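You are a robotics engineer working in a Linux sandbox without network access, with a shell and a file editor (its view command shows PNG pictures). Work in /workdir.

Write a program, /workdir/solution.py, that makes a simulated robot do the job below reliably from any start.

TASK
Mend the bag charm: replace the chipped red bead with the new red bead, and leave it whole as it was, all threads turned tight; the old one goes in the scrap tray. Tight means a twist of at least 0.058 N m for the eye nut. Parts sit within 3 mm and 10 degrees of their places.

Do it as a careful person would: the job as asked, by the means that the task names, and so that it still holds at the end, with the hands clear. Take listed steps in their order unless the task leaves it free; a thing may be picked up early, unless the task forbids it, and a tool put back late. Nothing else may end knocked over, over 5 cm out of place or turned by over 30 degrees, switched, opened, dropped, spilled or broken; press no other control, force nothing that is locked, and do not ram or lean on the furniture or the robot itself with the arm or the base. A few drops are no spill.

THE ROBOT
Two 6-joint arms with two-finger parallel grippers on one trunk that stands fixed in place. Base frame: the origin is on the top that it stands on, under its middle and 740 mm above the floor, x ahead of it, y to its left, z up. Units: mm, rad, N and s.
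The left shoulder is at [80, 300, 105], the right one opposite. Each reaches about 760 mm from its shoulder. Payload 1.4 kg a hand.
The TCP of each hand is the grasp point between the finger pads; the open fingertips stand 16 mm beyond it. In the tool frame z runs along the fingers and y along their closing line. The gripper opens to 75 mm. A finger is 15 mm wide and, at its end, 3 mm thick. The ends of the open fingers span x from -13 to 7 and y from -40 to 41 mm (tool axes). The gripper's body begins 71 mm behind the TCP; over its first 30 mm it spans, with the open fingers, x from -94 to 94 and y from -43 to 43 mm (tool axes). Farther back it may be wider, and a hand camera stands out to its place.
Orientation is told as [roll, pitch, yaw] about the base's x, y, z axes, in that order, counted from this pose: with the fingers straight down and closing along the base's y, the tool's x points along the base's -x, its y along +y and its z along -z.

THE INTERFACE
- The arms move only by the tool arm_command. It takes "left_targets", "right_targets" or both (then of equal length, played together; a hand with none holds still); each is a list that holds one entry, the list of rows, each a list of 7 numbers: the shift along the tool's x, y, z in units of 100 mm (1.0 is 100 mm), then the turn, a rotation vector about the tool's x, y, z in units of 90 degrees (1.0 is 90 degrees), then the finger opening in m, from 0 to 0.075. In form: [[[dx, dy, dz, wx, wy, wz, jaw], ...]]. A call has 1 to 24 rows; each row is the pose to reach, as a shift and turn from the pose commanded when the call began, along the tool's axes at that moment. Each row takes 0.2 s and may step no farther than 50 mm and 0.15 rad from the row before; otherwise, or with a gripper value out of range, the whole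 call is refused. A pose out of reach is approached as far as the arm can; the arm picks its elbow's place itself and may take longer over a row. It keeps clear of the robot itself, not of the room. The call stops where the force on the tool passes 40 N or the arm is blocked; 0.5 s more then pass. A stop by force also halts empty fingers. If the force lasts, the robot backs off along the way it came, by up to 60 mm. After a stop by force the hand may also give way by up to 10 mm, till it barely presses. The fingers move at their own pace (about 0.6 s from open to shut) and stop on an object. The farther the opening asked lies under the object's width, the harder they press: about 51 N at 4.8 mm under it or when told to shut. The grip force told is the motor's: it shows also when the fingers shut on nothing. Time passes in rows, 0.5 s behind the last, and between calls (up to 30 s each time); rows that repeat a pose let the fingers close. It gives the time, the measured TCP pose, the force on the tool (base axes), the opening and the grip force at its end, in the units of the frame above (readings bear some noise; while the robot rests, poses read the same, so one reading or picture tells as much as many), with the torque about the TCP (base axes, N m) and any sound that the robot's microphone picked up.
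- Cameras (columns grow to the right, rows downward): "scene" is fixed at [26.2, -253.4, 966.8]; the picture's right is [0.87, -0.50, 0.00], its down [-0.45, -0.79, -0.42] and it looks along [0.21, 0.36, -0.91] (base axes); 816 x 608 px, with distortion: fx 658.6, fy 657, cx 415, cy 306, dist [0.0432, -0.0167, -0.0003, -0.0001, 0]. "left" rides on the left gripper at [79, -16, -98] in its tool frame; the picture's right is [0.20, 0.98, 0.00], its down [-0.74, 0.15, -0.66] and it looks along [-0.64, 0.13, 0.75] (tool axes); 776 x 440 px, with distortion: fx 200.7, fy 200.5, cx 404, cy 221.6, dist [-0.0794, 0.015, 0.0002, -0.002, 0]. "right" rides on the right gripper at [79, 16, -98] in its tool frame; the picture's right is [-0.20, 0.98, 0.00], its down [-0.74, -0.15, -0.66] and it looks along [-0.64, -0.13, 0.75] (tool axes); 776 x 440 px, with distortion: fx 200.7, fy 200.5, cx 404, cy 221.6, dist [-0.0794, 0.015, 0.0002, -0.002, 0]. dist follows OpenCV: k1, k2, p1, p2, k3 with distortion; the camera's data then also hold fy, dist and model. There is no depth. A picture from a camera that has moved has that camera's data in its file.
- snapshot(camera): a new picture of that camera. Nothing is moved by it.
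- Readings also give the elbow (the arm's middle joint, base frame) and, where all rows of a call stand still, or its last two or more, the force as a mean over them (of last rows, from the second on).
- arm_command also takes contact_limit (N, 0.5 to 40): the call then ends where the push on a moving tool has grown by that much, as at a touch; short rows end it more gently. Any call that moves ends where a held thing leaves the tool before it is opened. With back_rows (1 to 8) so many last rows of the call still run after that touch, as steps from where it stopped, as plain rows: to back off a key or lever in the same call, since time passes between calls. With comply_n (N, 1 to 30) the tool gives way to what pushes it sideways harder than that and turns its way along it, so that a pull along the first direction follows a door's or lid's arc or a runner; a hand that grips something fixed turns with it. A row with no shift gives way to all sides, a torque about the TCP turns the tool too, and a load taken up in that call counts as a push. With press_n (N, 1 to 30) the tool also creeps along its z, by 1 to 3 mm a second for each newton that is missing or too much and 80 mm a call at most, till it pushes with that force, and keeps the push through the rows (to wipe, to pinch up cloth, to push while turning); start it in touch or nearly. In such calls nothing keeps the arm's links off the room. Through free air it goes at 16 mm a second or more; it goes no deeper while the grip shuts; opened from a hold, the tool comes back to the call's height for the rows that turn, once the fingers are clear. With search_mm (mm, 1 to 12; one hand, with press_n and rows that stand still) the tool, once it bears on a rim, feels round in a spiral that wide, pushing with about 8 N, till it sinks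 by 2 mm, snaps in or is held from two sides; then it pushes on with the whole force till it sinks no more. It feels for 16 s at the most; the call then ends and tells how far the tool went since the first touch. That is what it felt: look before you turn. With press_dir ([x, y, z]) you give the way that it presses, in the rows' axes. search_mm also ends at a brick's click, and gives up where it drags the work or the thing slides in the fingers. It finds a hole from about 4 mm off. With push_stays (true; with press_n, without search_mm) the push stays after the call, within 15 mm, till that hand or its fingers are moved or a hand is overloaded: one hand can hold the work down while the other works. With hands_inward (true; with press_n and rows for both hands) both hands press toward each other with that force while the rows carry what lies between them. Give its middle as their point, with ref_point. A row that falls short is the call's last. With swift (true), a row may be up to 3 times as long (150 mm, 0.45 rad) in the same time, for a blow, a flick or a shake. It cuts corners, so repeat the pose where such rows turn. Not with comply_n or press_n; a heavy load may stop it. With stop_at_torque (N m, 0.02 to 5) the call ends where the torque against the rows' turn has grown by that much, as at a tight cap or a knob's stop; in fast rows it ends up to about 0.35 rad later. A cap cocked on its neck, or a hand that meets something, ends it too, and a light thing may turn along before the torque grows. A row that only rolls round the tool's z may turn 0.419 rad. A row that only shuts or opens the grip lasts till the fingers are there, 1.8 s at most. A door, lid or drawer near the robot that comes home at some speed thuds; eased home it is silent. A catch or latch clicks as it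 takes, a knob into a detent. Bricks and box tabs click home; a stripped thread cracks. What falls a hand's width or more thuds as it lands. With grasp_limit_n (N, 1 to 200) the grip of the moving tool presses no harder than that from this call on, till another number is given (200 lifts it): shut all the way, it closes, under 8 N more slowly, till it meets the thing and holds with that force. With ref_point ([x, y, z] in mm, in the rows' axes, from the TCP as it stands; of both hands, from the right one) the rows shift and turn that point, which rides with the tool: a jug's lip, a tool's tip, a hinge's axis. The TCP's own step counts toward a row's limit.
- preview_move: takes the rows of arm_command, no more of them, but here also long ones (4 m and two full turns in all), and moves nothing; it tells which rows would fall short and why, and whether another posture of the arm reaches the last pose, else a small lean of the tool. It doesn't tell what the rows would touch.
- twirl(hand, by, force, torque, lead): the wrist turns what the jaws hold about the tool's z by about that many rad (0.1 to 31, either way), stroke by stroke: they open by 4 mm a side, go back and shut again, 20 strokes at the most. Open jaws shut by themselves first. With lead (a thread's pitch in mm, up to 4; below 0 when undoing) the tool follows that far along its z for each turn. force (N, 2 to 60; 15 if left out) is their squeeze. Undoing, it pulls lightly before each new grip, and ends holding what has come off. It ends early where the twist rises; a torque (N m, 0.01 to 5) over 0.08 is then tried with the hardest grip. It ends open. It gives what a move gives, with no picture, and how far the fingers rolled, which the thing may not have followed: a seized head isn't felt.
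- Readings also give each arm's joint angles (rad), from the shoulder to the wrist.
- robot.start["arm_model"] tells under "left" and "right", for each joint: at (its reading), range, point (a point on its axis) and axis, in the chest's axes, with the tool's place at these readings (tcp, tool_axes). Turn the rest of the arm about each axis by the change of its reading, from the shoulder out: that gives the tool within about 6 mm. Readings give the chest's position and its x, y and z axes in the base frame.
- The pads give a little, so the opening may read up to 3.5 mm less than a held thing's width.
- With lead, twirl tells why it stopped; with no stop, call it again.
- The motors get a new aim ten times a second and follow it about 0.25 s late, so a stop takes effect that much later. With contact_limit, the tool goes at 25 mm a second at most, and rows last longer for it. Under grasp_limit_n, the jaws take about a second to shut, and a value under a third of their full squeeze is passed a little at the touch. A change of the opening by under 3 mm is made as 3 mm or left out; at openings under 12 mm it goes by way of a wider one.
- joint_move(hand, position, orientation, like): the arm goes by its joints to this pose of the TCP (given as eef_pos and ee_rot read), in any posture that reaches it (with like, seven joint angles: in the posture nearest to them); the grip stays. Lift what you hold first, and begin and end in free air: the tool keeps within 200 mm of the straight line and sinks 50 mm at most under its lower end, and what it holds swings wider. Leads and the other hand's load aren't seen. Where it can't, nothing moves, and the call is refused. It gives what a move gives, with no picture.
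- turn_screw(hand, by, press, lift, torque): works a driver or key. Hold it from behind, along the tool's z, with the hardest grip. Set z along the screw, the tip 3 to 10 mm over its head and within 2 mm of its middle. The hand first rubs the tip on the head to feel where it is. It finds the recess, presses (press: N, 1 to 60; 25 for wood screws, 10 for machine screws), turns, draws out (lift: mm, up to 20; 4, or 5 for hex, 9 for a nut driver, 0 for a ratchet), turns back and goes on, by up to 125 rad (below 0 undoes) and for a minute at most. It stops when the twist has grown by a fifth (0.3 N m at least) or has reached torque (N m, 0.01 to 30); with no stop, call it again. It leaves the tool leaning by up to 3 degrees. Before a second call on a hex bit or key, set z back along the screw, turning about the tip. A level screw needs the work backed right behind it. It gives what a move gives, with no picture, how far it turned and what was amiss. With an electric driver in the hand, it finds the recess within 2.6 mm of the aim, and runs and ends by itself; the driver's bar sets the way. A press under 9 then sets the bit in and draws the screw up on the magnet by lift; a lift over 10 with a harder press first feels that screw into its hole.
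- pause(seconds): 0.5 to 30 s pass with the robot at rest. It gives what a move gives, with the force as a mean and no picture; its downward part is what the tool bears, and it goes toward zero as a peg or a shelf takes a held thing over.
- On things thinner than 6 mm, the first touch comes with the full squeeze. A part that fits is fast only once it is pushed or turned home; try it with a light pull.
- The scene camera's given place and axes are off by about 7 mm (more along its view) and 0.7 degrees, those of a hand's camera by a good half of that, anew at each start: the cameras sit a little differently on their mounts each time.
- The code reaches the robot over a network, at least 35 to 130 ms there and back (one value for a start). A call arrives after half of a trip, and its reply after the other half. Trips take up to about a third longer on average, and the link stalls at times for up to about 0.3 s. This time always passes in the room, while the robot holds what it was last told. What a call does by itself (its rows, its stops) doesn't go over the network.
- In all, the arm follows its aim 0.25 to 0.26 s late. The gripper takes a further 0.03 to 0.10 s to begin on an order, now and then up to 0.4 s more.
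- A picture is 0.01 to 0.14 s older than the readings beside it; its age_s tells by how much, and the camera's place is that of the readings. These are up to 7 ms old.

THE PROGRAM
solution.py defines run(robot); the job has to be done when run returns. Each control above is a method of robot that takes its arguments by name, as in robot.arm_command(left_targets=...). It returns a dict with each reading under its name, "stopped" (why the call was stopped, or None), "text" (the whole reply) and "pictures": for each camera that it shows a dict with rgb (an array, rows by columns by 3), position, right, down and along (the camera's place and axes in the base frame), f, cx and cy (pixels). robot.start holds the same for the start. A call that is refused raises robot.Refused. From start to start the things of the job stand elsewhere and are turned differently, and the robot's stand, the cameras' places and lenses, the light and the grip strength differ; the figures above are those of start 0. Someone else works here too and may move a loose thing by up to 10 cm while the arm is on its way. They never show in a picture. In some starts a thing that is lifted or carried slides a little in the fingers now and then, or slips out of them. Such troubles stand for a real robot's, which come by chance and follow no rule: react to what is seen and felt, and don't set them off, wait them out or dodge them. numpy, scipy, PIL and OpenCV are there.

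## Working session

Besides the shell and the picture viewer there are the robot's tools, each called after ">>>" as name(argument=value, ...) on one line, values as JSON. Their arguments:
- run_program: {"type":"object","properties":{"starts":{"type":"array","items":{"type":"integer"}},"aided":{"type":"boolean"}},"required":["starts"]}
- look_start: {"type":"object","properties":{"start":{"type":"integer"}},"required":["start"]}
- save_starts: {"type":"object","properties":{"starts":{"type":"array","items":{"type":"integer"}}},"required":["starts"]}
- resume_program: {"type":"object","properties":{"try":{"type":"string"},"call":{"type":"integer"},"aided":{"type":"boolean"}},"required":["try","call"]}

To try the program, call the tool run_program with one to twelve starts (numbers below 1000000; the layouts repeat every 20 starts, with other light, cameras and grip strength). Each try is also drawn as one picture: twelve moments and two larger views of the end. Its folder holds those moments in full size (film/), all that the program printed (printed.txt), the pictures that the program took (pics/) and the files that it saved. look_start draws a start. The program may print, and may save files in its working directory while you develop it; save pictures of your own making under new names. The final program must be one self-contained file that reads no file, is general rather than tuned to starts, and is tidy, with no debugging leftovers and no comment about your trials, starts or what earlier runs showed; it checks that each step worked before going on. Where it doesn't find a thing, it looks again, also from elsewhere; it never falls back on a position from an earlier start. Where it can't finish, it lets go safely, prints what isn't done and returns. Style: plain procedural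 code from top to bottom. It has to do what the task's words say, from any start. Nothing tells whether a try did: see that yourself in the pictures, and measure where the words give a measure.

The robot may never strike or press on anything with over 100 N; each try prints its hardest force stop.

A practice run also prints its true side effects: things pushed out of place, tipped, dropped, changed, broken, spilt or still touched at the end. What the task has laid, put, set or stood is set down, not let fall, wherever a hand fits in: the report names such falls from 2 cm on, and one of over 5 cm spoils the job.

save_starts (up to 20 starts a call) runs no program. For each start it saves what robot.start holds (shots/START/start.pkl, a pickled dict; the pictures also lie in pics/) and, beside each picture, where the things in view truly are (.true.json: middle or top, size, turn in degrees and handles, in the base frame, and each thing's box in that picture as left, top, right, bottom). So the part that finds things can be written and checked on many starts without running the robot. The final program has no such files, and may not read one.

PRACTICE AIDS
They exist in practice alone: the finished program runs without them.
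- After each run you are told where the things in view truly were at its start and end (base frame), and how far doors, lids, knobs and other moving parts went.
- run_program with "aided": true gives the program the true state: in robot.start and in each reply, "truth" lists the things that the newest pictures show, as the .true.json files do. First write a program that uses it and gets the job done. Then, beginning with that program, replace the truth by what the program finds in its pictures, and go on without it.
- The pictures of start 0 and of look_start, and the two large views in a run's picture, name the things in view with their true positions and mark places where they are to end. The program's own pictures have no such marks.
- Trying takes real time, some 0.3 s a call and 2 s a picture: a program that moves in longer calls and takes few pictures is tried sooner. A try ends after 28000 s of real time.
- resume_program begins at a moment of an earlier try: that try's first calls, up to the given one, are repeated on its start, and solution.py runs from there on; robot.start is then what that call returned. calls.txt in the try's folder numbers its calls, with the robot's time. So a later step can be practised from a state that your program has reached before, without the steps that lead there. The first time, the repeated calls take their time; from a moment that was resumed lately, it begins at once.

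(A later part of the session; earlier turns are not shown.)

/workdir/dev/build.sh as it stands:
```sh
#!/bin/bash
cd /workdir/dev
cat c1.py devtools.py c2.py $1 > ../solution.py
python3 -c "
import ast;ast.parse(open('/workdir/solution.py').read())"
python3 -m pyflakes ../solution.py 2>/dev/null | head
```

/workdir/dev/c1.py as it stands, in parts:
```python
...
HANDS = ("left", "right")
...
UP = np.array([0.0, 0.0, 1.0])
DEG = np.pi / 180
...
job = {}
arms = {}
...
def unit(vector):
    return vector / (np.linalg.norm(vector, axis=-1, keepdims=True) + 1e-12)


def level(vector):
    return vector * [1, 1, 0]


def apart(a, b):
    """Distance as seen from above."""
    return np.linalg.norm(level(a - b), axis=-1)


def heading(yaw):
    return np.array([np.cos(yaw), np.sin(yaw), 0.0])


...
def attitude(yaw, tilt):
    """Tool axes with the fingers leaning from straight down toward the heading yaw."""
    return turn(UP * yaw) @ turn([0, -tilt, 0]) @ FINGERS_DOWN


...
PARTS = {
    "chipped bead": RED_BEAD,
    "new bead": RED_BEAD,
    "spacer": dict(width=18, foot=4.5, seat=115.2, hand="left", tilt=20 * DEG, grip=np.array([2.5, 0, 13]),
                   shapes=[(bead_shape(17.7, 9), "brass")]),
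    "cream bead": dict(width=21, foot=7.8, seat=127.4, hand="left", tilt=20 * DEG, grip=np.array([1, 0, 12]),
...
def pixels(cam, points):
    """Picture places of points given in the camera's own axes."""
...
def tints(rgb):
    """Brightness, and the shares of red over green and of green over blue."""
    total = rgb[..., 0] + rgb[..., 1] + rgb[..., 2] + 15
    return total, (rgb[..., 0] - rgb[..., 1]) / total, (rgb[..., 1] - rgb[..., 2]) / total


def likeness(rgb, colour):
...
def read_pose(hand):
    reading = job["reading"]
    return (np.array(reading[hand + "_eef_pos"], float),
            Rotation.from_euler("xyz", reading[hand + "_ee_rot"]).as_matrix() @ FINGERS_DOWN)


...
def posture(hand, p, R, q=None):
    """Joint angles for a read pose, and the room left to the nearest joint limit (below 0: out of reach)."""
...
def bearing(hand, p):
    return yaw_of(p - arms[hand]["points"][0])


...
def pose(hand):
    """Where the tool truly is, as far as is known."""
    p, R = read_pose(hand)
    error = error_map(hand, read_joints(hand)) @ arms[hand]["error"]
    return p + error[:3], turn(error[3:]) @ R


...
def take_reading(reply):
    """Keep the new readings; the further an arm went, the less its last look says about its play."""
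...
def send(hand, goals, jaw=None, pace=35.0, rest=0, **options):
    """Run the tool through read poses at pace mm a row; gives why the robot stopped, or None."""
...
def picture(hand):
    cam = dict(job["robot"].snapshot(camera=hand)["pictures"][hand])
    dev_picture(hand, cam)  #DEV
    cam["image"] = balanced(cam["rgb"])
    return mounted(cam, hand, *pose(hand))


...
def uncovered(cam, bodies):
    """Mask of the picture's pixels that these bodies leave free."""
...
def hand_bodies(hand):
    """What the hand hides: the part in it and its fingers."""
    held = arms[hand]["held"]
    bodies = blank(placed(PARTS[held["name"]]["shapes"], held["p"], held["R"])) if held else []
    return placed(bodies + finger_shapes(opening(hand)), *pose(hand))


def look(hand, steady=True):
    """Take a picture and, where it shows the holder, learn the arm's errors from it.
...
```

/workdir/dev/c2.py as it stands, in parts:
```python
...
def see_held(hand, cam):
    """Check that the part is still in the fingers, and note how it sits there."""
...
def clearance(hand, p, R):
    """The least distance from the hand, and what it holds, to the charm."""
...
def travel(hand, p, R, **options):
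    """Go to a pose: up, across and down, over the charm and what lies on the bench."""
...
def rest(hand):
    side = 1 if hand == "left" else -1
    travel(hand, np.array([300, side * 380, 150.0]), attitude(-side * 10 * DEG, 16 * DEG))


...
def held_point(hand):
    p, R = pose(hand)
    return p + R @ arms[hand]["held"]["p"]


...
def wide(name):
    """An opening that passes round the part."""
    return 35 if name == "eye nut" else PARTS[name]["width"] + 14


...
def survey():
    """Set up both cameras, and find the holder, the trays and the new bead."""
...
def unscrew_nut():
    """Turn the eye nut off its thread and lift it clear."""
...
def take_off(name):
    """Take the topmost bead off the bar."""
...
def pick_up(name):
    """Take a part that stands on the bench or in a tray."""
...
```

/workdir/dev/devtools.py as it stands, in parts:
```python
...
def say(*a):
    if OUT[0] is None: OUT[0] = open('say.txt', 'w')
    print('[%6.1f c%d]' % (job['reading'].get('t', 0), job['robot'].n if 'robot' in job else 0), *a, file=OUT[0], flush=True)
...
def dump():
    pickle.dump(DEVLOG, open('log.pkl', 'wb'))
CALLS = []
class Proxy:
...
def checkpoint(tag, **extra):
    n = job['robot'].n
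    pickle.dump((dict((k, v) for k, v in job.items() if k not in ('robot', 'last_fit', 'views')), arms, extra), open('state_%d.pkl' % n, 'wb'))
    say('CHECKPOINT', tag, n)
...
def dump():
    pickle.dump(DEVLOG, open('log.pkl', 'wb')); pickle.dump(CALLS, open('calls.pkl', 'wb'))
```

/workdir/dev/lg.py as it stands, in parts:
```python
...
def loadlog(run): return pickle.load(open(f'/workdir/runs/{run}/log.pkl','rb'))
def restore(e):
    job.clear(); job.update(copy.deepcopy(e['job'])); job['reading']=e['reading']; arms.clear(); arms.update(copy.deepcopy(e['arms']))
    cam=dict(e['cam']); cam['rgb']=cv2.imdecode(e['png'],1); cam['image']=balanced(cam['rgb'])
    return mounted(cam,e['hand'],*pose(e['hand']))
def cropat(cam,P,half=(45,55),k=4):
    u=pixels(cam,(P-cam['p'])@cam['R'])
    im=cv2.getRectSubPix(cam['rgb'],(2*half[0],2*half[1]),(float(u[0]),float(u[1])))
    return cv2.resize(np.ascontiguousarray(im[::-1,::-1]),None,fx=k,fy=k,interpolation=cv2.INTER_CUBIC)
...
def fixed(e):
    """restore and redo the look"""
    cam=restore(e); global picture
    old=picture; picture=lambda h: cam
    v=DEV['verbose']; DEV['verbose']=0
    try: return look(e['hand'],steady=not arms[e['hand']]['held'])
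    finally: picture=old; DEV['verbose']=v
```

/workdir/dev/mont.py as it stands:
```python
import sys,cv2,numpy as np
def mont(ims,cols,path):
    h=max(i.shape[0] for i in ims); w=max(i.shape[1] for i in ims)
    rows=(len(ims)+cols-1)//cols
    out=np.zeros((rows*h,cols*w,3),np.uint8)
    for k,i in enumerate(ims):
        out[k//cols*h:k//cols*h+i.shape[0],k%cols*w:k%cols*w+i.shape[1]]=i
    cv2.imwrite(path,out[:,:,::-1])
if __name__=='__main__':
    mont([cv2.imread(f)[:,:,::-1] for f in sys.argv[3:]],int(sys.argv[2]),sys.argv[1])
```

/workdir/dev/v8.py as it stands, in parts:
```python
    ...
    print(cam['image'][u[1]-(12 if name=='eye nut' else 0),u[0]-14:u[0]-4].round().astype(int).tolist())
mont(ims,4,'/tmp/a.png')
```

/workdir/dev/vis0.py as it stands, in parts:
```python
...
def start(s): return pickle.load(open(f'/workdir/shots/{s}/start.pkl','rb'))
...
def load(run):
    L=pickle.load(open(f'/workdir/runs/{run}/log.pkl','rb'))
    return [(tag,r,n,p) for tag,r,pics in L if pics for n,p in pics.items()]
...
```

```bash
cd /workdir/runs; grep "LOOSE\|PUT" 022_start24/say.txt | cut -c1-100; echo; grep -B6 "NOT SEEN" 022_start30/say.txt | cut -c1-170; echo;  grep "HELD eye\|PUT eye\|LOOSE eye\|PUSH eye" 022_start33/say.txt | cut -c1-150; echo; grep -B4 -A6 "ON TIP" 022_start31/say.txt | grep -v FIT | cut -c1-150; for d in 022_start*; do grep "LOOSE new" $d/say.txt | sed 's/.*\[\(.*\)\] .*/(\1)/' | tr -s ' ' | tr '\n' ' '; echo; done; tail -12 022_start31/say.txt | grep -v FIT| cut -c1-200
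```

```text
[   4.7 c6] LOOSE new bead [  23.21 -129.74   15.42] 0.93
[ 195.6 c124] PUT eye nut [ 17.8  128.24  27.27]
[ 197.9 c127] LOOSE eye nut [ 16.91 128.24  27.29] 0.8
[ 219.4 c154] PUT cream bead [ 75.58 122.21  12.54]
[ 221.7 c157] LOOSE cream bead [ 75.94 122.22  12.26] 0.79
[ 245.6 c187] PUT spacer [ 50.54 177.29   9.67]
[ 248.2 c190] LOOSE spacer [ 51.25 178.18   9.55] 0.91
[ 282.9 c229] PUT chipped bead [   2.53 -254.5    15.45]
[ 285.3 c232] LOOSE chipped bead [   3.09 -255.     15.78] 0.54
[ 288.0 c235] LOOSE new bead [  23.13 -128.52   15.42] 0.95
[ 289.8 c237] LOOSE new bead [  23.37 -127.82   15.42] 0.73
[ 315.9 c260] LOOSE spacer [ 51.39 178.08   9.57] 0.9
[ 317.7 c262] LOOSE spacer [ 51.37 178.55   9.21] 0.87
[ 336.9 c282] LOOSE cream bead [ 77.7  123.09  11.7 ] 0.9
[ 338.9 c284] LOOSE cream bead [ 62.87 175.8   11.93] 0.97
[ 341.1 c287] LOOSE cream bead [ 62.65 174.61  11.57] 0.88
[ 342.9 c289] LOOSE cream bead [ 63.08 175.73  11.54] 0.84
[ 359.6 c307] LOOSE eye nut [ 18.61 129.27  27.29] 0.82
[ 361.4 c309] LOOSE eye nut [ 18.79 130.34  27.17] 0.84

[ 266.9 c213] HELD chipped bead [ 2.78  0.08 12.93] [-0.39 -0.06] 0.5 23.8
[ 272.4 c220] TOUCH [37.22 35.42 33.43 30.11 27.49 27.14 27.14 26.94] [-1.4, -1.0, 4.5]
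[ 273.1 c221] PUT chipped bead [  20.3  -253.77   14.38]
[ 275.4 c224] FIT look right [-0.52  0.23  0.48  0.52  0.12  0.67] (30, 38) 0.27
[ 275.4 c224] FIT chipped bead [ 1.14 -0.68  0.13  0.38 -0.01  3.21  0.32] 0.0:31/111 0.1:19/20
[ 275.4 c224] FIT chipped bead [-1.25 -4.52 -0.08  0.39  0.04 -5.02  0.31] 0.0:31/111 0.1:19/20
[ 275.4 c224] NOT SEEN

[ 196.6 c122] HELD eye nut [ 0.85 -0.   10.57] [-0.04 -0.14] 0.97 2.8
[ 201.2 c125] HELD eye nut [ 0.84 -0.11 10.86] [-0.56  0.08] 0.93 2.8
[ 203.3 c127] HELD eye nut [ 2.67 -0.06 12.86] [0.06 0.61] 0.69 2.6
[ 208.2 c133] PUT eye nut [  6.97 128.47  27.22]
[ 211.0 c136] LOOSE eye nut [  7.63 127.46  27.23] 0.76
[ 375.1 c316] LOOSE eye nut [  8.6  127.46  27.15] 0.69
[ 376.9 c318] LOOSE eye nut [  8.32 127.48  27.51] 0.76
[ 381.8 c324] HELD eye nut [-0.07 -0.02 10.91] [0.15 0.75] 0.94 2.8
[ 386.9 c330] HELD eye nut [-0.03 -0.04 11.06] [-0.1  -0.05] 0.9 2.8
[ 389.9 c334] HELD eye nut [-0.02 -0.01 11.05] [-0.26  0.17] 0.93 2.8
[ 390.9 c336] HELD eye nut [ 0.17  0.05 11.27] [0.   0.69] 0.91 2.8
[ 392.7 c337] PUSH eye nut (0, 0) [-1.51 -0.94  3.53] [ 0.81 -1.21 -4.53] [-3.0, 3.5, -1.3]

[ 316.6 c267] PUSH new bead (0, 0) [-0.64 -0.11  4.34] [3.58 4.93 1.11] [3.9, 4.5, 3.7]
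[ 316.6 c268] HELD new bead [ 1.04  0.22 11.55] [-0.93 -1.56] 0.86 23.8
[ 316.6 c268] ON TIP [3.13 4.25 1.03] [ 0.59  0.7  -0.4 ]
[ 320.5 c273] HELD new bead [-0.24 -0.14 13.38] [0.57 0.62] 0.77 23.8
[ 322.2 c276] HELD new bead [-0.12 -0.11 13.2 ] [-0.15  0.1 ] 0.79 23.8
( 52.56 -111.46 15.36) ( 53.13 -110.5 15.51) ( 52.76 -110.06 15.94) 
( 16.05 -135.68 15.11) ( 16. -134.69 15.36) ( 17.29 -134.48 15.56) 
( 29.54 -115.13 14.97) ( 29.82 -114. 15.03) ( 30.67 -114.03 15.08) 
( 23.21 -129.74 15.42) ( 23.13 -128.52 15.42) ( 23.37 -127.82 15.42) 
( -23.05 -131.35 15.07) ( -23.24 -131.09 14.84) ( -22.67 -131.19 14.14) 
( -39.23 -126.53 14.48) ( -39.22 -125.87 14.37) ( -39.41 -125.68 14.61) 
( -50.3 -128.45 14.41) ( -50.52 -128.15 14.11) ( -50.53 -128.43 14.02) 
( -44.68 -135.25 15.76) ( -44.79 -134.7 15.67) ( -44.77 -134.82 14.96) 
( 76.94 -116.89 15.13) ( 77.59 -115.12 15.29) ( 77.58 -114.02 15.98) 
( 48.39 -135.88 15.47) ( 47.9 -134.66 15.72) ( 48.25 -134.67 15.51) 
( 8.36 -140.84 14.96) ( 8.5 -140.92 15.05) ( 9.63 -141.18 15.11) 
( 65.71 -135.55 15.68) ( 66.79 -133.77 15.98) ( 67.28 -132.53 16.33) 
[ 533.1 c408] shut eye nut l p [ -3.7  -1.3 169.6] yaw 18.6 tilt 28.0 F [-0.3, 0.3, 0.3] T [0.01, -0.03, -0.04] w 2.8 54.9 
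[ 538.6 c409] turned l p [  1.8   4.7 169.3] yaw -121.1 tilt 28.1 F [-4.7, 2.6, 0.5] T [0.05, -0.1, 0.1] w 2.8 55.2 
[ 544.0 c412] NUT z 157.89 yaw 58 share 0.94
[ 545.2 c413] shut eye nut l p [ -4.4  -1.2 167.8] yaw 18.6 tilt 27.6 F [-0.8, 0.8, 0.6] T [0.0, -0.02, 0.01] w 2.8 55.2 
[ 550.3 c414] TEXT ['stopped in row 10 (left hand): the torque grew by the amount asked; the commanded pose is now the measured one'] stopped in row 10 (left hand): the torque grew by the amount asked
[ 550.3 c414] turned l p [ -3.6   3.6 167.8] yaw -43.5 tilt 27.9 F [-0.1, 0.7, -0.9] T [-0.03, 0.0, -0.07] w 2.8 55.0 stopped in row 10 (left hand): the torque grew by the amount asked; the commanded 
[ 551.6 c415] TEXT ['stopped in row 3 (left hand): the torque grew by the amount asked; the commanded pose is now the measured one'] stopped in row 3 (left hand): the torque grew by the amount asked; 
[ 551.6 c415] turned l p [ -2.4   4.3 167.8] yaw -54.4 tilt 27.7 F [0.3, 1.2, -0.9] T [0.02, -0.01, -0.03] w 2.8 54.7 stopped in row 3 (left hand): the torque grew by the amount asked; the commanded p
[ 552.4 c416] turned l p [ -2.4   4.6 167.9] yaw -61.1 tilt 27.8 F [-1.4, 0.4, -0.7] T [-0.02, -0.04, 0.19] w 2.8 54.6 
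[ 554.5 c418] CHECKPOINT screwing on 418
```

View /workdir/runs/022_start33/film.png

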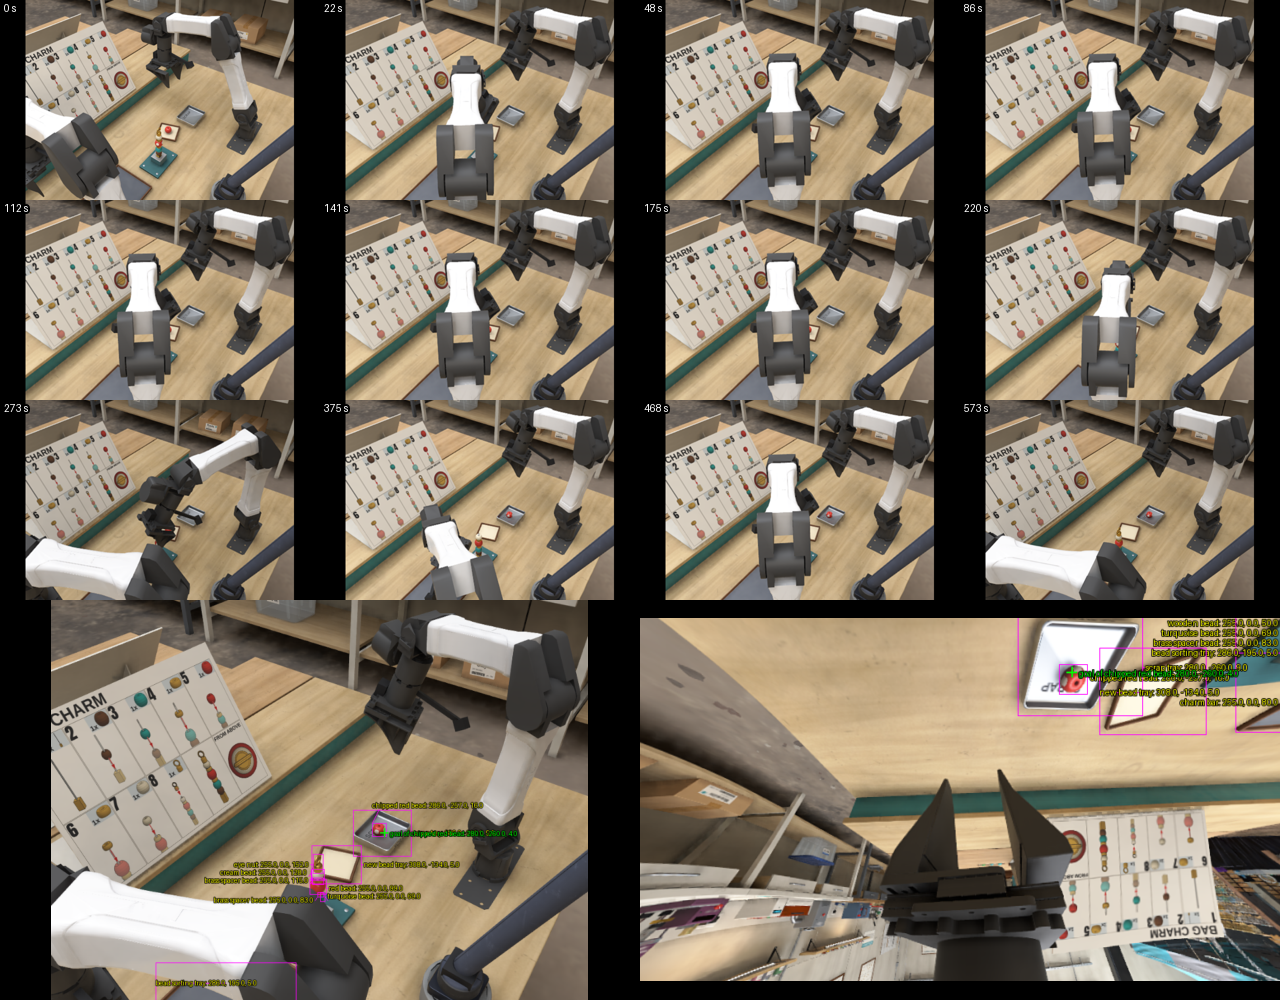

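```bash
cd /workdir/dev; python3 -c "
import json,glob
f=sorted(glob.glob('/workdir/shots/1/**/*.true.json',recursive=True))[0]
d=json.load(open(f)); print(type(d)); 
for t in (d if isinstance(d,list) else d.get('things',d)): print(str(t)[:230])
" | head -16
cat > x_drop.py <<'E'


TRUE = {}
def note_truth(reply):
    for t in reply.get("truth", []) or []:
        if "middle" in t:
            key = t["name"]
            if key == "brass spacer bead" and abs(t["middle"][2] - 83) < 2: continue
            TRUE[key] = t
NAMES = {"eye nut": "eye nut", "cream bead": "cream bead", "spacer": "brass spacer bead", "chipped bead": "chipped red bead", "new bead": "red bead"}
def drop(name, tray, rng):
    hand = PARTS[name]["hand"]
    see_held(hand, picture(hand))
    a = held_point(hand); b = job["trays"][tray][0] + 80 * UP
    share = rng.uniform(0.1, 0.7)
    at = a + (b - a) * share
    if name == "new bead": at = a + [0, 0, rng.uniform(0, 60)]
    R = pose(hand)[1]
    goal = at - R @ arms[hand]["held"]["p"]
    while clearance(hand, goal, R) < 5: goal[2] += 3
    travel(hand, goal, R)
    at = held_point(hand)
    send(hand, [(read_pose(hand)[0] + unit(level(b - a)) * 30, read_pose(hand)[1])], jaw=wide(name), pace=10)
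    arms[hand]["held"] = None
    r = job["robot"].pause(seconds=4); take_reading(r)
    say("DROPPED", name, at - job["holder"], r["text"].split("\n")[-1][:80])
def run(robot):
    robot = Proxy(robot)
    job.update(robot=robot, reading=robot.start, trays={}, loose={}, threaded=["chipped bead", "spacer", "cream bead", "eye nut"])
    rng = np.random.default_rng(int(abs(robot.start["left_eef_pos"][2] * 1000 + robot.start["right_eef_pos"][0] * 10)))
    note_truth(robot.start)
    try:
        survey(); rest("right"); unscrew_nut(); drop("eye nut", "sorting tray", rng)
        for name in ("cream bead", "spacer"):
            take_off(name); drop(name, "sorting tray", rng)
        rest("left"); take_off("chipped bead"); drop("chipped bead", "scrap tray", rng)
        if pick_up("new bead"): drop("new bead", "scrap tray", rng)
        rest("right")
        checkpoint("dropped")
        for cam in ("scene", "left", "right"): note_truth(robot.snapshot(camera=cam))
        origin = level(np.array(TRUE["charm bar"]["middle"]))
        for hand, side in zip(HANDS, (1, -1)):
            for x, y in ((170, 150), (300, 100), (400, 200), (300, 350)):
                p = np.array([x, side * y, 200.0])
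                travel(hand, p, attitude(bearing(hand, p), 10 * DEG), jaw=75)
                job["tag"] = "far"; look(hand); note_truth(CALLS[-1][3])
            for name, key in NAMES.items():
                p = np.array(TRUE[key]["middle"]) - origin + job["holder"]
                if (p[1] > job["holder"][1] - 20) != (hand == "left"): continue
                say("TRUTH", name, p - job["holder"], TRUE[key].get("turn"), TRUE[key].get("size"))
                if not 150 < apart(p, arms[hand]["points"][0]) < 560 or not 0 < p[2] < 40 or p[0] > job["holder"][0] + 220: continue
                for dy, tilt in ((0, 20), (40, 0)):
                    g = p + 60 * UP; R = attitude(bearing(hand, p) + dy * DEG, tilt * DEG)
                    while clearance(hand, g, R) < 9: g[2] += 5
                    try: travel(hand, g, R, jaw=45)
                    except RuntimeError as e: say(e); continue
                    job["tag"] = (name, p); look(hand)
            rest(hand)
    except RuntimeError as e:
        print(e)
    finally:
        dump()
E
./build.sh x_drop.py
```

```text
<class 'dict'>
{'name': 'wooden bead', 'centre': [255.0, 50.0, 50.0], 'size': [21.0, 21.0, 18.0], 'yaw': -90.0, 'tilt': 0, 'foot_top_z': [41.0, 59.0]}
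{'name': 'turquoise bead', 'centre': [255.0, 50.0, 69.0], 'size': [24.0, 24.0, 20.0], 'yaw': -90.0, 'tilt': 0, 'foot_top_z': [59.0, 79.0]}
{'name': 'brass spacer bead', 'centre': [255.0, 50.0, 83.0], 'size': [18.0, 18.0, 9.0], 'yaw': -90.0, 'tilt': 0, 'foot_top_z': [79.0, 88.0]}
{'name': 'red bead', 'centre': [304.0, -63.0, 16.0], 'size': [27.0, 27.0, 23.0], 'yaw': -71.0, 'tilt': 0, 'foot_top_z': [4.0, 27.0], 'box': [-689, -398, -493, -270]}
{'name': 'brass spacer bead', 'centre': [255.0, 50.0, 115.0], 'size': [18.0, 18.0, 9.0], 'yaw': -90.0, 'tilt': 0, 'foot_top_z': [111.0, 120.0]}
{'name': 'cream bead', 'centre': [255.0, 50.0, 128.0], 'size': [21.0, 21.0, 16.0], 'yaw': -90.0, 'tilt': 0, 'foot_top_z': [120.0, 136.0]}
{'name': 'eye nut', 'centre': [255.0, 50.0, 152.0], 'size': [21.0, 15.0, 32.0], 'yaw': -90.0, 'tilt': 0, 'foot_top_z': [136.0, 168.0]}
{'name': 'chipped red bead', 'centre': [255.0, 50.0, 99.0], 'size': [27.0, 27.0, 23.0], 'yaw': -90.0, 'tilt': 0, 'foot_top_z': [88.0, 111.0]}
{'name': 'charm scrap', 'top': [280.0, -210.0, 4.0], 'size': [94.0, 79.0], 'yaw': -90.0}
{'name': 'bead sorting tray', 'centre': [285.0, 245.0, 5.0], 'size': [200.0, 150.0, 9.0], 'yaw': -90.0, 'tilt': 0, 'foot_top_z': [0.0, 9.0], 'box': [196, -79, 522, 123]}
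{'name': 'scrap tray', 'centre': [280.0, -210.0, 9.0], 'size': [100.0, 85.0, 18.0], 'yaw': -90.0, 'tilt': 0, 'foot_top_z': [0.0, 18.0]}
{'name': 'new bead tray', 'centre': [304.0, -63.0, 5.0], 'size': [80.0, 80.0, 9.0], 'yaw': -71.0, 'tilt': 0, 'foot_top_z': [0.0, 9.0], 'box': [-689, -398, -31, -4]}
{'name': 'charm bar', 'centre': [255.0, 50.0, 80.0], 'size': [14.0, 14.0, 127.0], 'yaw': -90.0, 'tilt': 0, 'foot_top_z': [17.0, 144.0]}
{'name': 'leaflet', 'centre': [618.0, 51.0, 203.0], 'size': [420.0, 193.0, 265.0], 'yaw': -90.0, 'tilt': 0, 'foot_top_z': [70.0, 335.0], 'box': [-690, 222, 362, 843]}
```

```bash
cd /workdir/dev; sed -i 's/"middle"/"centre"/g; s/TRUE\[key\].get("turn"), TRUE\[key\].get("size")/TRUE[key].get("yaw"), TRUE[key].get("tilt"), TRUE[key].get("foot_top_z")/' x_drop.py; python3 - <<'E'
s=open('/workdir/dev/x_drop.py').read()
s=s.replace('''    for t in reply.get("truth", []) or []:''','''    things = reply.get("truth", []) or []
    for t in (things.get("things", []) if isinstance(things, dict) else things):''')
open('/workdir/dev/x_drop.py','w').write(s)
E
./build.sh x_drop.py
```

```text
(no output)
```

>>> run_program(starts=[41,43,46,53], aided=true)

```text
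start 41: the program ran to its end; ended at 349 s after 244 calls; force stops 0; side effects: charm chipped was dropped, not set down; picture: runs/023_start41/film.png
truly, at the start (base frame, mm): wooden bead middle [255.0, 50.0, 50.0], turned -90.0 degrees; turquoise bead middle [255.0, 50.0, 69.0], turned -90.0 degrees; brass spacer bead middle [255.0, 50.0, 83.0], turned -90.0 degrees; red bead middle [304.0, -63.0, 16.0], turned -71.0 degrees; brass spacer bead middle [255.0, 50.0, 115.0], turned -90.0 degrees; cream bead middle [255.0, 50.0, 128.0], turned -90.0 degrees; eye nut middle [255.0, 50.0, 152.0], turned -90.0 degrees; chipped red bead middle [255.0, 50.0, 99.0], turned -90.0 degrees; charm scrap top [280.0, -210.0, 4.0], turned -90.0 degrees; bead sorting tray middle [285.0, 245.0, 5.0], turned -90.0 degrees; scrap tray middle [280.0, -210.0, 9.0], turned -90.0 degrees; new bead tray middle [304.0, -63.0, 5.0], turned -71.0 degrees; charm bar middle [255.0, 50.0, 80.0], turned -90.0 degrees; leaflet middle [618.0, 51.0, 203.0], turned -90.0 degrees
truly, at the end (base frame, mm): wooden bead middle [254.0, 50.0, 50.0], turned -84.0 degrees; turquoise bead middle [254.0, 50.0, 69.0], turned -84.0 degrees; brass spacer bead middle [254.0, 50.0, 83.0], turned -83.0 degrees; red bead middle [290.0, -64.0, 17.0], turned -88.0 degrees; brass spacer bead middle [236.0, 134.0, 8.0], turned -26.0 degrees; cream bead middle [275.0, 166.0, 12.0], turned -78.0 degrees; eye nut middle [269.0, 122.0, 16.0], turned 17.0 degrees; chipped red bead middle [270.0, -46.0, 17.0], turned -38.0 degrees; charm scrap top [280.0, -210.0, 4.0], turned -90.0 degrees; bead sorting tray middle [285.0, 245.0, 5.0], turned -90.0 degrees; scrap tray middle [280.0, -210.0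, 9.0], turned -90.0 degrees; charm bar middle [255.0, 50.0, 80.0], turned -89.0 degrees; new bead tray middle [301.0, -62.0, 5.0], turned -71.0 degrees; leaflet middle [618.0, 51.0, 203.0], turned -90.0 degrees

start 43: the program ran to its end; ended at 322 s after 220 calls; force stops 0; side effects: charm chipped was dropped, not set down; picture: runs/023_start43/film.png
truly, at the start (base frame, mm): wooden bead middle [255.0, 100.0, 50.0], turned -90.0 degrees; turquoise bead middle [255.0, 100.0, 69.0], turned -90.0 degrees; brass spacer bead middle [255.0, 100.0, 83.0], turned -90.0 degrees; red bead middle [273.0, -17.0, 16.0], turned -89.0 degrees; brass spacer bead middle [255.0, 100.0, 115.0], turned -90.0 degrees; cream bead middle [255.0, 100.0, 128.0], turned -90.0 degrees; eye nut middle [255.0, 100.0, 152.0], turned -90.0 degrees; chipped red bead middle [255.0, 100.0, 99.0], turned -90.0 degrees; charm scrap top [280.0, -160.0, 4.0], turned -90.0 degrees; bead sorting tray middle [285.0, 295.0, 5.0], turned -90.0 degrees; scrap tray middle [280.0, -160.0, 9.0], turned -90.0 degrees; charm bar middle [255.0, 100.0, 80.0], turned -90.0 degrees; leaflet middle [627.0, 100.0, 203.0], turned -90.0 degrees; new bead tray middle [273.0, -17.0, 5.0], turned -89.0 degrees
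truly, at the end (base frame, mm): wooden bead middle [255.0, 99.0, 50.0], turned -85.0 degrees; turquoise bead middle [255.0, 99.0, 69.0], turned -85.0 degrees; brass spacer bead middle [255.0, 99.0, 83.0], turned -85.0 degrees; red bead middle [448.0, -190.0, 12.0], turned -171.0 degrees; brass spacer bead middle [258.0, 147.0, 13.0], turned -84.0 degrees; cream bead middle [452.0, -56.0, 10.0], turned 9.0 degrees; eye nut middle [260.0, 178.0, 8.0], turned -19.0 degrees; chipped red bead middle [252.0, 31.0, 16.0], turned 62.0 degrees; charm scrap top [280.0, -160.0, 4.0], turned -90.0 degrees; bead sorting tray middle [285.0, 295.0, 5.0], turned -90.0 degrees; scrap tray middle [280.0, -160.0, 9.0], turned -90.0 degrees; new bead tray middle [273.0, -18.0, 5.0], turned -89.0 degrees; charm bar middle [255.0, 100.0, 80.0], turned -90.0 degrees; leaflet middle [627.0, 100.0, 203.0], turned -90.0 degrees
the right hand cannot get where it has to go (out of reach)

start 46: the program ran to its end; ended at 286 s after 208 calls; force stops 0; side effects: charm chipped was dropped, not set down; picture: runs/023_start46/film.png
truly, at the start (base frame, mm): wooden bead middle [205.0, 50.0, 50.0], turned -90.0 degrees; turquoise bead middle [205.0, 50.0, 69.0], turned -90.0 degrees; brass spacer bead middle [205.0, 50.0, 83.0], turned -90.0 degrees; red bead middle [177.0, -81.0, 16.0], turned -123.0 degrees; brass spacer bead middle [205.0, 50.0, 115.0], turned -90.0 degrees; cream bead middle [205.0, 50.0, 128.0], turned -90.0 degrees; eye nut middle [205.0, 50.0, 152.0], turned -90.0 degrees; chipped red bead middle [205.0, 50.0, 99.0], turned -90.0 degrees; charm scrap top [230.0, -210.0, 4.0], turned -90.0 degrees; bead sorting tray middle [235.0, 245.0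, 5.0], turned -90.0 degrees; scrap tray middle [230.0, -210.0, 9.0], turned -90.0 degrees; leaflet middle [577.0, 50.0, 203.0], turned -90.0 degrees; charm bar middle [205.0, 50.0, 80.0], turned -90.0 degrees; new bead tray middle [177.0, -81.0, 5.0], turned -123.0 degrees
truly, at the end (base frame, mm): wooden bead middle [205.0, 50.0, 50.0], turned -83.0 degrees; turquoise bead middle [205.0, 50.0, 69.0], turned -83.0 degrees; brass spacer bead middle [205.0, 50.0, 83.0], turned -83.0 degrees; red bead middle [175.0, -81.0, 16.0], turned -125.0 degrees; brass spacer bead middle [218.0, 199.0, 9.0], turned -85.0 degrees; cream bead middle [62.0, 93.0, 10.0], turned -127.0 degrees; eye nut middle [237.0, 136.0, 8.0], turned -78.0 degrees; chipped red bead middle [220.0, -117.0, 12.0], turned -30.0 degrees; charm scrap top [230.0, -214.0, 4.0], turned -89.0 degrees; scrap tray middle [230.0, -214.0, 9.0], turned -89.0 degrees; leaflet middle [577.0, 50.0, 203.0], turned -90.0 degrees; charm bar middle [205.0, 50.0, 80.0], turned -88.0 degrees; bead sorting tray middle [235.0, 245.0, 5.0], turned -90.0 degrees; new bead tray middle [177.0, -81.0, 5.0], turned -123.0 degrees
the left hand cannot get where it has to go (out of reach)

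start 53: the program ran to its end; ended at 338 s after 244 calls; force stops 0; side effects: charm chipped was dropped, not set down; picture: runs/023_start53/film.png
truly, at the start (base frame, mm): wooden bead middle [255.0, 0.0, 50.0], turned -90.0 degrees; turquoise bead middle [255.0, 0.0, 69.0], turned -90.0 degrees; brass spacer bead middle [255.0, 0.0, 83.0], turned -90.0 degrees; red bead middle [308.0, -134.0, 16.0], turned -71.0 degrees; brass spacer bead middle [255.0, 0.0, 115.0], turned -90.0 degrees; cream bead middle [255.0, 0.0, 128.0], turned -90.0 degrees; eye nut middle [255.0, 0.0, 152.0], turned -90.0 degrees; chipped red bead middle [255.0, 0.0, 99.0], turned -90.0 degrees; charm scrap top [280.0, -260.0, 4.0], turned -90.0 degrees; scrap tray middle [280.0, -260.0, 9.0], turned -90.0 degrees; bead sorting tray middle [285.0, 195.0, 5.0], turned -90.0 degrees; new bead tray middle [308.0, -134.0, 5.0], turned -71.0 degrees; charm bar middle [255.0, 0.0, 80.0], turned -90.0 degrees; leaflet middle [627.0, 0.0, 203.0], turned -90.0 degrees
truly, at the end (base frame, mm):
```

```bash
cd /workdir/dev; cat > /tmp/a.py <<'E'
import sys; sys.path.insert(0,'/workdir/dev')
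exec(open('/workdir/dev/lg.py').read())
ims=[]
for s in (41,43,46,53):
  run='023_start%d'%s
  T={}
  for n,name,kw,r in pickle.load(open(f'/workdir/runs/{run}/calls.pkl','rb')):
    for t in r.get('truth',[]) or []:
        if 'centre' in t and t['centre'][2]<45 and ('bead' in t['name'] or 'nut' in t['name']) and 'tray' not in t['name']: T[t['name']]=t
  print(s,[(k[:9],t['centre'],t['yaw'],t['tilt']) for k,t in T.items()])
  for e in loadlog(run):
    tag=e['job'].get('tag')
    if isinstance(tag,tuple):
        cam=fixed(e); im=cropat(cam,tag[1],(32,32),3); cv2.putText(im,'%d %d %s'%(s,e['n'],tag[0][:6]),(3,14),0,.5,(0,255,0),1); ims.append(im)
mont(ims,7,'/tmp/a.png')
E
python3 /tmp/a.py; grep -h "DROPPED\|TRAVEL\|TEXT" ../runs/023_start4[36]/say.txt | cut -c1-220
```

```text
41 [('red bead', [290.0, -64.0, 17.0], -88.0, 63), ('eye nut', [269.0, 122.0, 16.0], 17.0, 0), ('cream bea', [275.0, 166.0, 12.0], -78.0, 0), ('brass spa', [236.0, 134.0, 8.0], -26.0, 96), ('chipped r', [270.0, -46.0, 17.0], -38.0, 98)]
43 [('red bead', [448.0, -190.0, 12.0], -171.0, 0), ('eye nut', [260.0, 178.0, 8.0], -19.0, 88), ('cream bea', [452.0, -56.0, 10.0], 9.0, 100), ('brass spa', [258.0, 147.0, 13.0], -84.0, 0), ('chipped r', [252.0, 31.0, 16.0], 62.0, 141)]
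46 [('red bead', [175.0, -81.0, 16.0], -125.0, 0), ('eye nut', [237.0, 136.0, 8.0], -78.0, 88), ('cream bea', [62.0, 93.0, 10.0], -127.0, 80), ('brass spa', [218.0, 199.0, 9.0], -85.0, 0), ('chipped r', [220.0, -117.0, 12.0], -30.0, 81)]
53 [('red bead', [314.0, -136.0, 16.0], -83.0, 0), ('eye nut', [232.0, 65.0, 10.0], 141.0, 79), ('cream bea', [278.0, 83.0, 8.0], -108.0, 0), ('chipped r', [280.0, -123.0, 16.0], -132.0, 99)]
[ 190.3 c112] TEXT ['heard: thud'] None
[ 194.9 c113] DROPPED eye nut [  6.59  38.51 158.2 ] chest axes: [[1.0, 0.0, 0.0], [0.0, 1.0, 0.0], [0.0, 0.0, 1.0]]
[ 216.2 c133] DROPPED cream bead [  2.96  21.7  152.96] chest axes: [[1.0, 0.0, 0.0], [0.0, 1.0, 0.0], [0.0, 0.0, 1.0]]
[ 233.3 c154] TEXT ['heard: thud'] None
[ 237.9 c155] DROPPED spacer [  6.01  45.46 140.01] chest axes: [[1.0, 0.0, 0.0], [0.0, 1.0, 0.0], [0.0, 0.0, 1.0]]
[ 264.1 c180] TEXT ['heard: thud'] None
[ 268.7 c181] DROPPED chipped bead [  7.3  -40.31 147.44] chest axes: [[1.0, 0.0, 0.0], [0.0, 1.0, 0.0], [0.0, 0.0, 1.0]]
[ 285.1 c195] DROPPED new bead [  22.18 -115.67   92.  ] chest axes: [[1.0, 0.0, 0.0], [0.0, 1.0, 0.0], [0.0, 0.0, 1.0]]
[ 297.8 c204] TEXT ['left hand out of reach, approached as far as the arm can: row 7 (row 7: joint 4 at its end (1 is at the shoulder); short by 12.0 mm and 0.035 rad)'] None
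[ 297.8 c204] TRAVEL SHORT out of reach [-8.98 -8.18 -1.67]
[ 298.9 c205] TEXT ['left hand out of reach, approached as far as the arm can: row 2 (row 2: joint 4 at its end (1 is at the shoulder); short by 11.0 mm and 0.035 rad)'] None
[ 319.5 c218] TEXT ['right hand out of reach, approached as far as the arm can: row 11 (row 11: joint 4 at its end (1 is at the shoulder); short by 12.0 mm and 0.035 rad)'] None
[ 319.5 c218] TRAVEL SHORT out of reach [ 18.96 -32.41  -5.57]
[ 320.5 c219] TEXT ['right hand out of reach, approached as far as the arm can: row 2 (row 2: joint 4 at its end (1 is at the shoulder); short by 19.0 mm and 0.052 rad)'] None
[ 320.5 c219] TRAVEL SHORT out of reach [ 19.62 -31.59  -4.14]
[ 321.6 c220] TEXT ['right hand out of reach, approached as far as the arm can: row 2 (row 2: joint 4 at its end (1 is at the shoulder); short by 19.0 mm and 0.052 rad)'] None
[ 321.6 c220] TRAVEL SHORT out of reach [ 20.12 -31.56  -3.25]
[ 183.5 c115] TEXT ['heard: thud'] None
[ 188.1 c116] DROPPED eye nut [ 10.46  75.19 140.47] chest axes: [[1.0, 0.0, 0.0], [0.0, 1.0, 0.0], [0.0, 0.0, 1.0]]
[ 203.8 c135] TEXT ['heard: thud'] None
[ 208.3 c136] DROPPED cream bead [  1.67  25.29 146.53] chest axes: [[1.0, 0.0, 0.0], [0.0, 1.0, 0.0], [0.0, 0.0, 1.0]]
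[ 223.1 c155] TEXT ['heard: thud'] None
[ 227.7 c156] DROPPED spacer [ 11.95 100.81 116.68] chest axes: [[1.0, 0.0, 0.0], [0.0, 1.0, 0.0], [0.0, 0.0, 1.0]]
[ 252.0 c181] TEXT ['heard: thud'] None
[ 256.6 c182] DROPPED chipped bead [  23.88 -167.87  109.78] chest axes: [[1.0, 0.0, 0.0], [0.0, 1.0, 0.0], [0.0, 0.0, 1.0]]
[ 271.0 c195] DROPPED new bead [ -24.29 -133.58   62.66] chest axes: [[1.0, 0.0, 0.0], [0.0, 1.0, 0.0], [0.0, 0.0, 1.0]]
[ 280.5 c202] TEXT ['left hand out of reach, approached as far as the arm can: row 7 (row 7: joint 4 at its end (1 is at the shoulder); short by 23.0 mm and 0.035 rad)'] None
[ 280.5 c202] TRAVEL SHORT out of reach [-23.32   8.87  -0.06]
[ 281.4 c203] TEXT ['left hand out of reach, approached as far as the arm can: row 2 (row 2: joint 4 at its end (1 is at the shoulder); short by 13.0 mm and 0.017 rad)'] None
[ 281.4 c203] TRAVEL SHORT out of reach [-11.51   3.05  -1.66]
[ 282.4 c204] TEXT ['left hand out of reach, approached as far as the arm can: row 2 (row 2: joint 4 at its end (1 is at the shoulder); short by 11.0 mm and 0.017 rad)'] None
[ 283.9 c206] TEXT ['left hand out of reach, approached as far as the arm can: row 4 (row 4: joint 4 at its end (1 is at the shoulder); short by 24.0 mm and 0.07 rad)'] None
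[ 283.9 c206] TRAVEL SHORT out of reach [-74.3  -64.3   -2.27]
[ 285.1 c207] TEXT ['left hand out of reach, approached as far as the arm can: row 3 (row 3: joint 4 at its end (1 is at the shoulder); short by 25.0 mm and 0.07 rad)'] None
[ 285.1 c207] TRAVEL SHORT out of reach [-56.51 -45.99  -4.11]
[ 286.1 c208] TEXT ['left hand out of reach, approached as far as the arm can: row 2 (row 2: joint 4 at its end (1 is at the shoulder); short by 13.0 mm and 0.035 rad)'] None
[ 286.1 c208] TRAVEL SHORT out of reach [-48.17 -38.31  -3.76]
```

View /tmp/a.png

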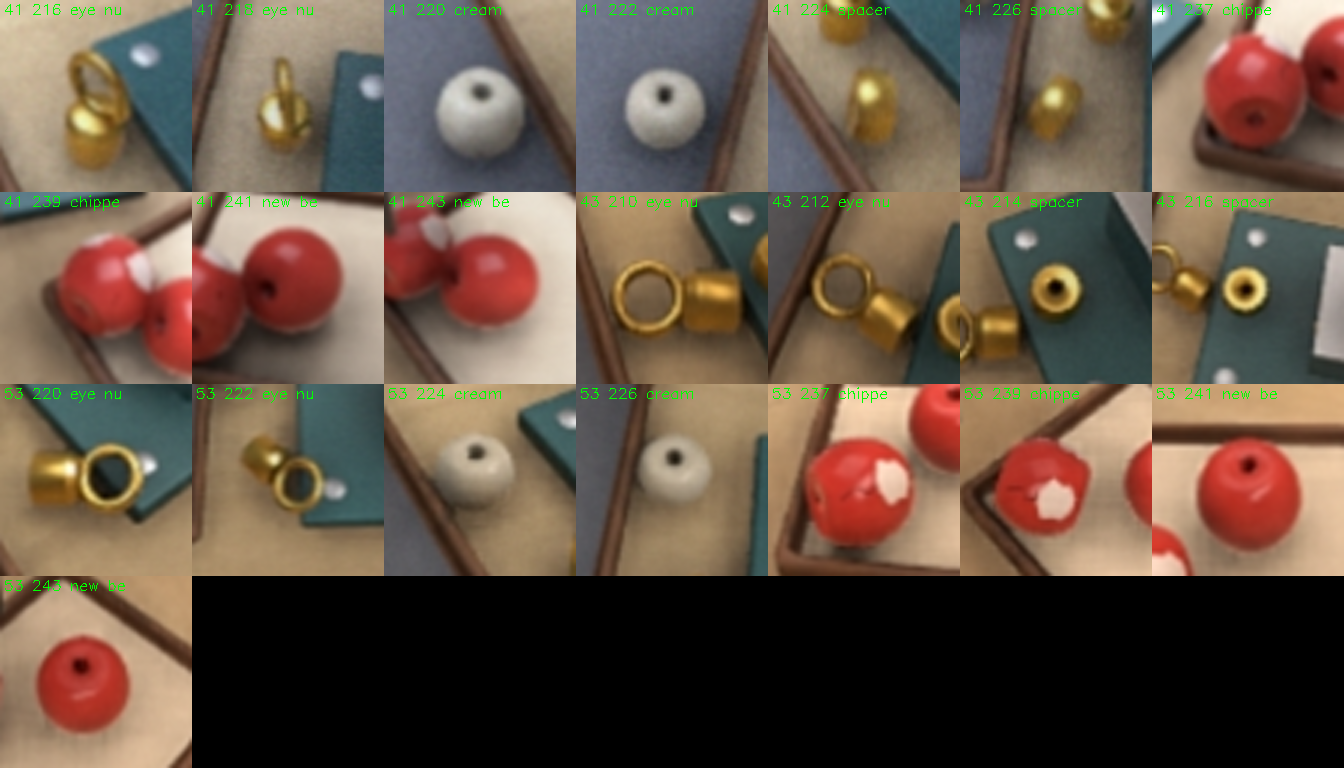

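```bash
cd /workdir/dev; cat > /tmp/a.py <<'E'
import sys; sys.path.insert(0,'/workdir/dev')
exec(open('/workdir/dev/lg.py').read())
e=loadlog('023_start41')[20]; restore(e)
h='left'; print(arms[h]['range']/DEG, arms[h]['points'][0]); arms[h]['error'][:]=0
for rel in (0,45,90,135,180):
  print('heading rel',rel)
  for z in (15,75,150,200):
    row=[]
    for r in (180,250,320,400,480,550):
        p=level(arms[h]['points'][0])+r*heading(-40*DEG)+z*UP
        ok=[t for t in range(-50,61,5) if posture(h,p,attitude((-40+rel)*DEG,t*DEG))[1]>2*DEG]
        row.append('%4d..%3d'%(ok[0],ok[-1]) if ok else '    -    ')
    print('  z',z,*row)
E
python3 /tmp/a.py
```

```text
[[-148.  173.]
 [ -88.  118.]
 [   2.  175.]
 [ -88.   88.]
 [   2.  178.]
 [-118.  118.]] [ 59.9 300.1  64. ]
heading rel 0
  z 15  -45.. 50  -35.. 55  -20.. 60  -10.. 60    5.. 60   20.. 60
  z 75  -30.. 60  -20.. 60  -15.. 60    0.. 60   10.. 60   25.. 60
  z 150   -5.. 60   -5.. 60    0.. 60   10.. 60   20.. 60   35.. 60
  z 200   15.. 60   10.. 60   10.. 60   20.. 60   30.. 60   40.. 60
heading rel 45
  z 15  -50.. 60  -45.. 60  -30.. 60  -15.. 60    5.. 60   25.. 60
  z 75  -40.. 60  -30.. 60  -20.. 60   -5.. 60   10.. 60   30.. 60
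  z 150   -5.. 60   -5.. 60    0.. 60   10.. 60   25.. 60   45.. 60
  z 200   20.. 55   15.. 60   15.. 60   25.. 60   35.. 60   50.. 60
heading rel 90
  z 15  -50.. 35  -50.. 40  -50.. 50  -50.. 55  -40.. 40     -    
  z 75  -50.. 35  -50.. 40  -50.. 50  -50.. 45     -         -    
  z 150  -15.. 15  -30.. 25  -30.. 25     -         -         -    
  z 200     -         -         -         -         -         -    
heading rel 135
  z 15  -50..-10  -50..-20  -50..-45     -         -         -    
  z 75  -50..-10  -50..-20  -50..-45     -         -         -    
  z 150  -50..-10  -50..-20  -50..-45     -         -         -    
  z 200     -      -50..-20  -50..-45     -         -         -    
heading rel 180
  z 15     -         -         -         -         -         -    
  z 75     -         -         -         -         -         -    
  z 150     -         -         -         -         -         -    
  z 200     -         -         -         -         -         -    
```

```bash
cd /workdir/dev; cat > /tmp/a.py <<'E'
import sys; sys.path.insert(0,'/workdir/dev')
exec(open('/workdir/dev/lg.py').read())
ims=[]
P={53:(278-255,83,8),43:(452-255,-56-100,10),46:(62-205,93-50,10),41:(20,116,12)}
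for s in (41,43,46,53):
  run='023_start%d'%s
  for e in loadlog(run):
    tag=e['job'].get('tag')
    if tag is None: continue
    cam=restore(e); p=e['job']['holder']+P[s]; q=(p-cam['p'])@cam['R']
    if q[2]<.5*np.linalg.norm(q) or np.linalg.norm(q)>420: continue
    u=pixels(cam,q)
    if not (10<u[0]<766 and 10<u[1]<430) or uncovered(cam,hand_bodies(e['hand']))[int(u[1]),int(u[0])]==0: continue
    if isinstance(tag,tuple) and tag[0]!='cream bead' and s!=43: continue
    im=cropat(cam,p,(32,32),2); cv2.putText(im,'%d %d %.0f'%(s,e['n'],np.linalg.norm(q)),(3,14),0,.45,(0,255,0),1)
    c=cv2.getRectSubPix(cam['image'],(64,64),(float(u[0]),float(u[1])))[::-1,::-1]
    t,w,y=tints(c); g=lambda a: np.dstack([cv2.resize(np.uint8(np.clip(a,0,1)*255),None,fx=2,fy=2,interpolation=0)]*3)
    ims.append(np.vstack([im,g((w+y)/.3),g(likeness(c,'cream'))]))
mont(ims,11,'/tmp/a.png')
E
python3 /tmp/a.py
```

```text
(no output)
```

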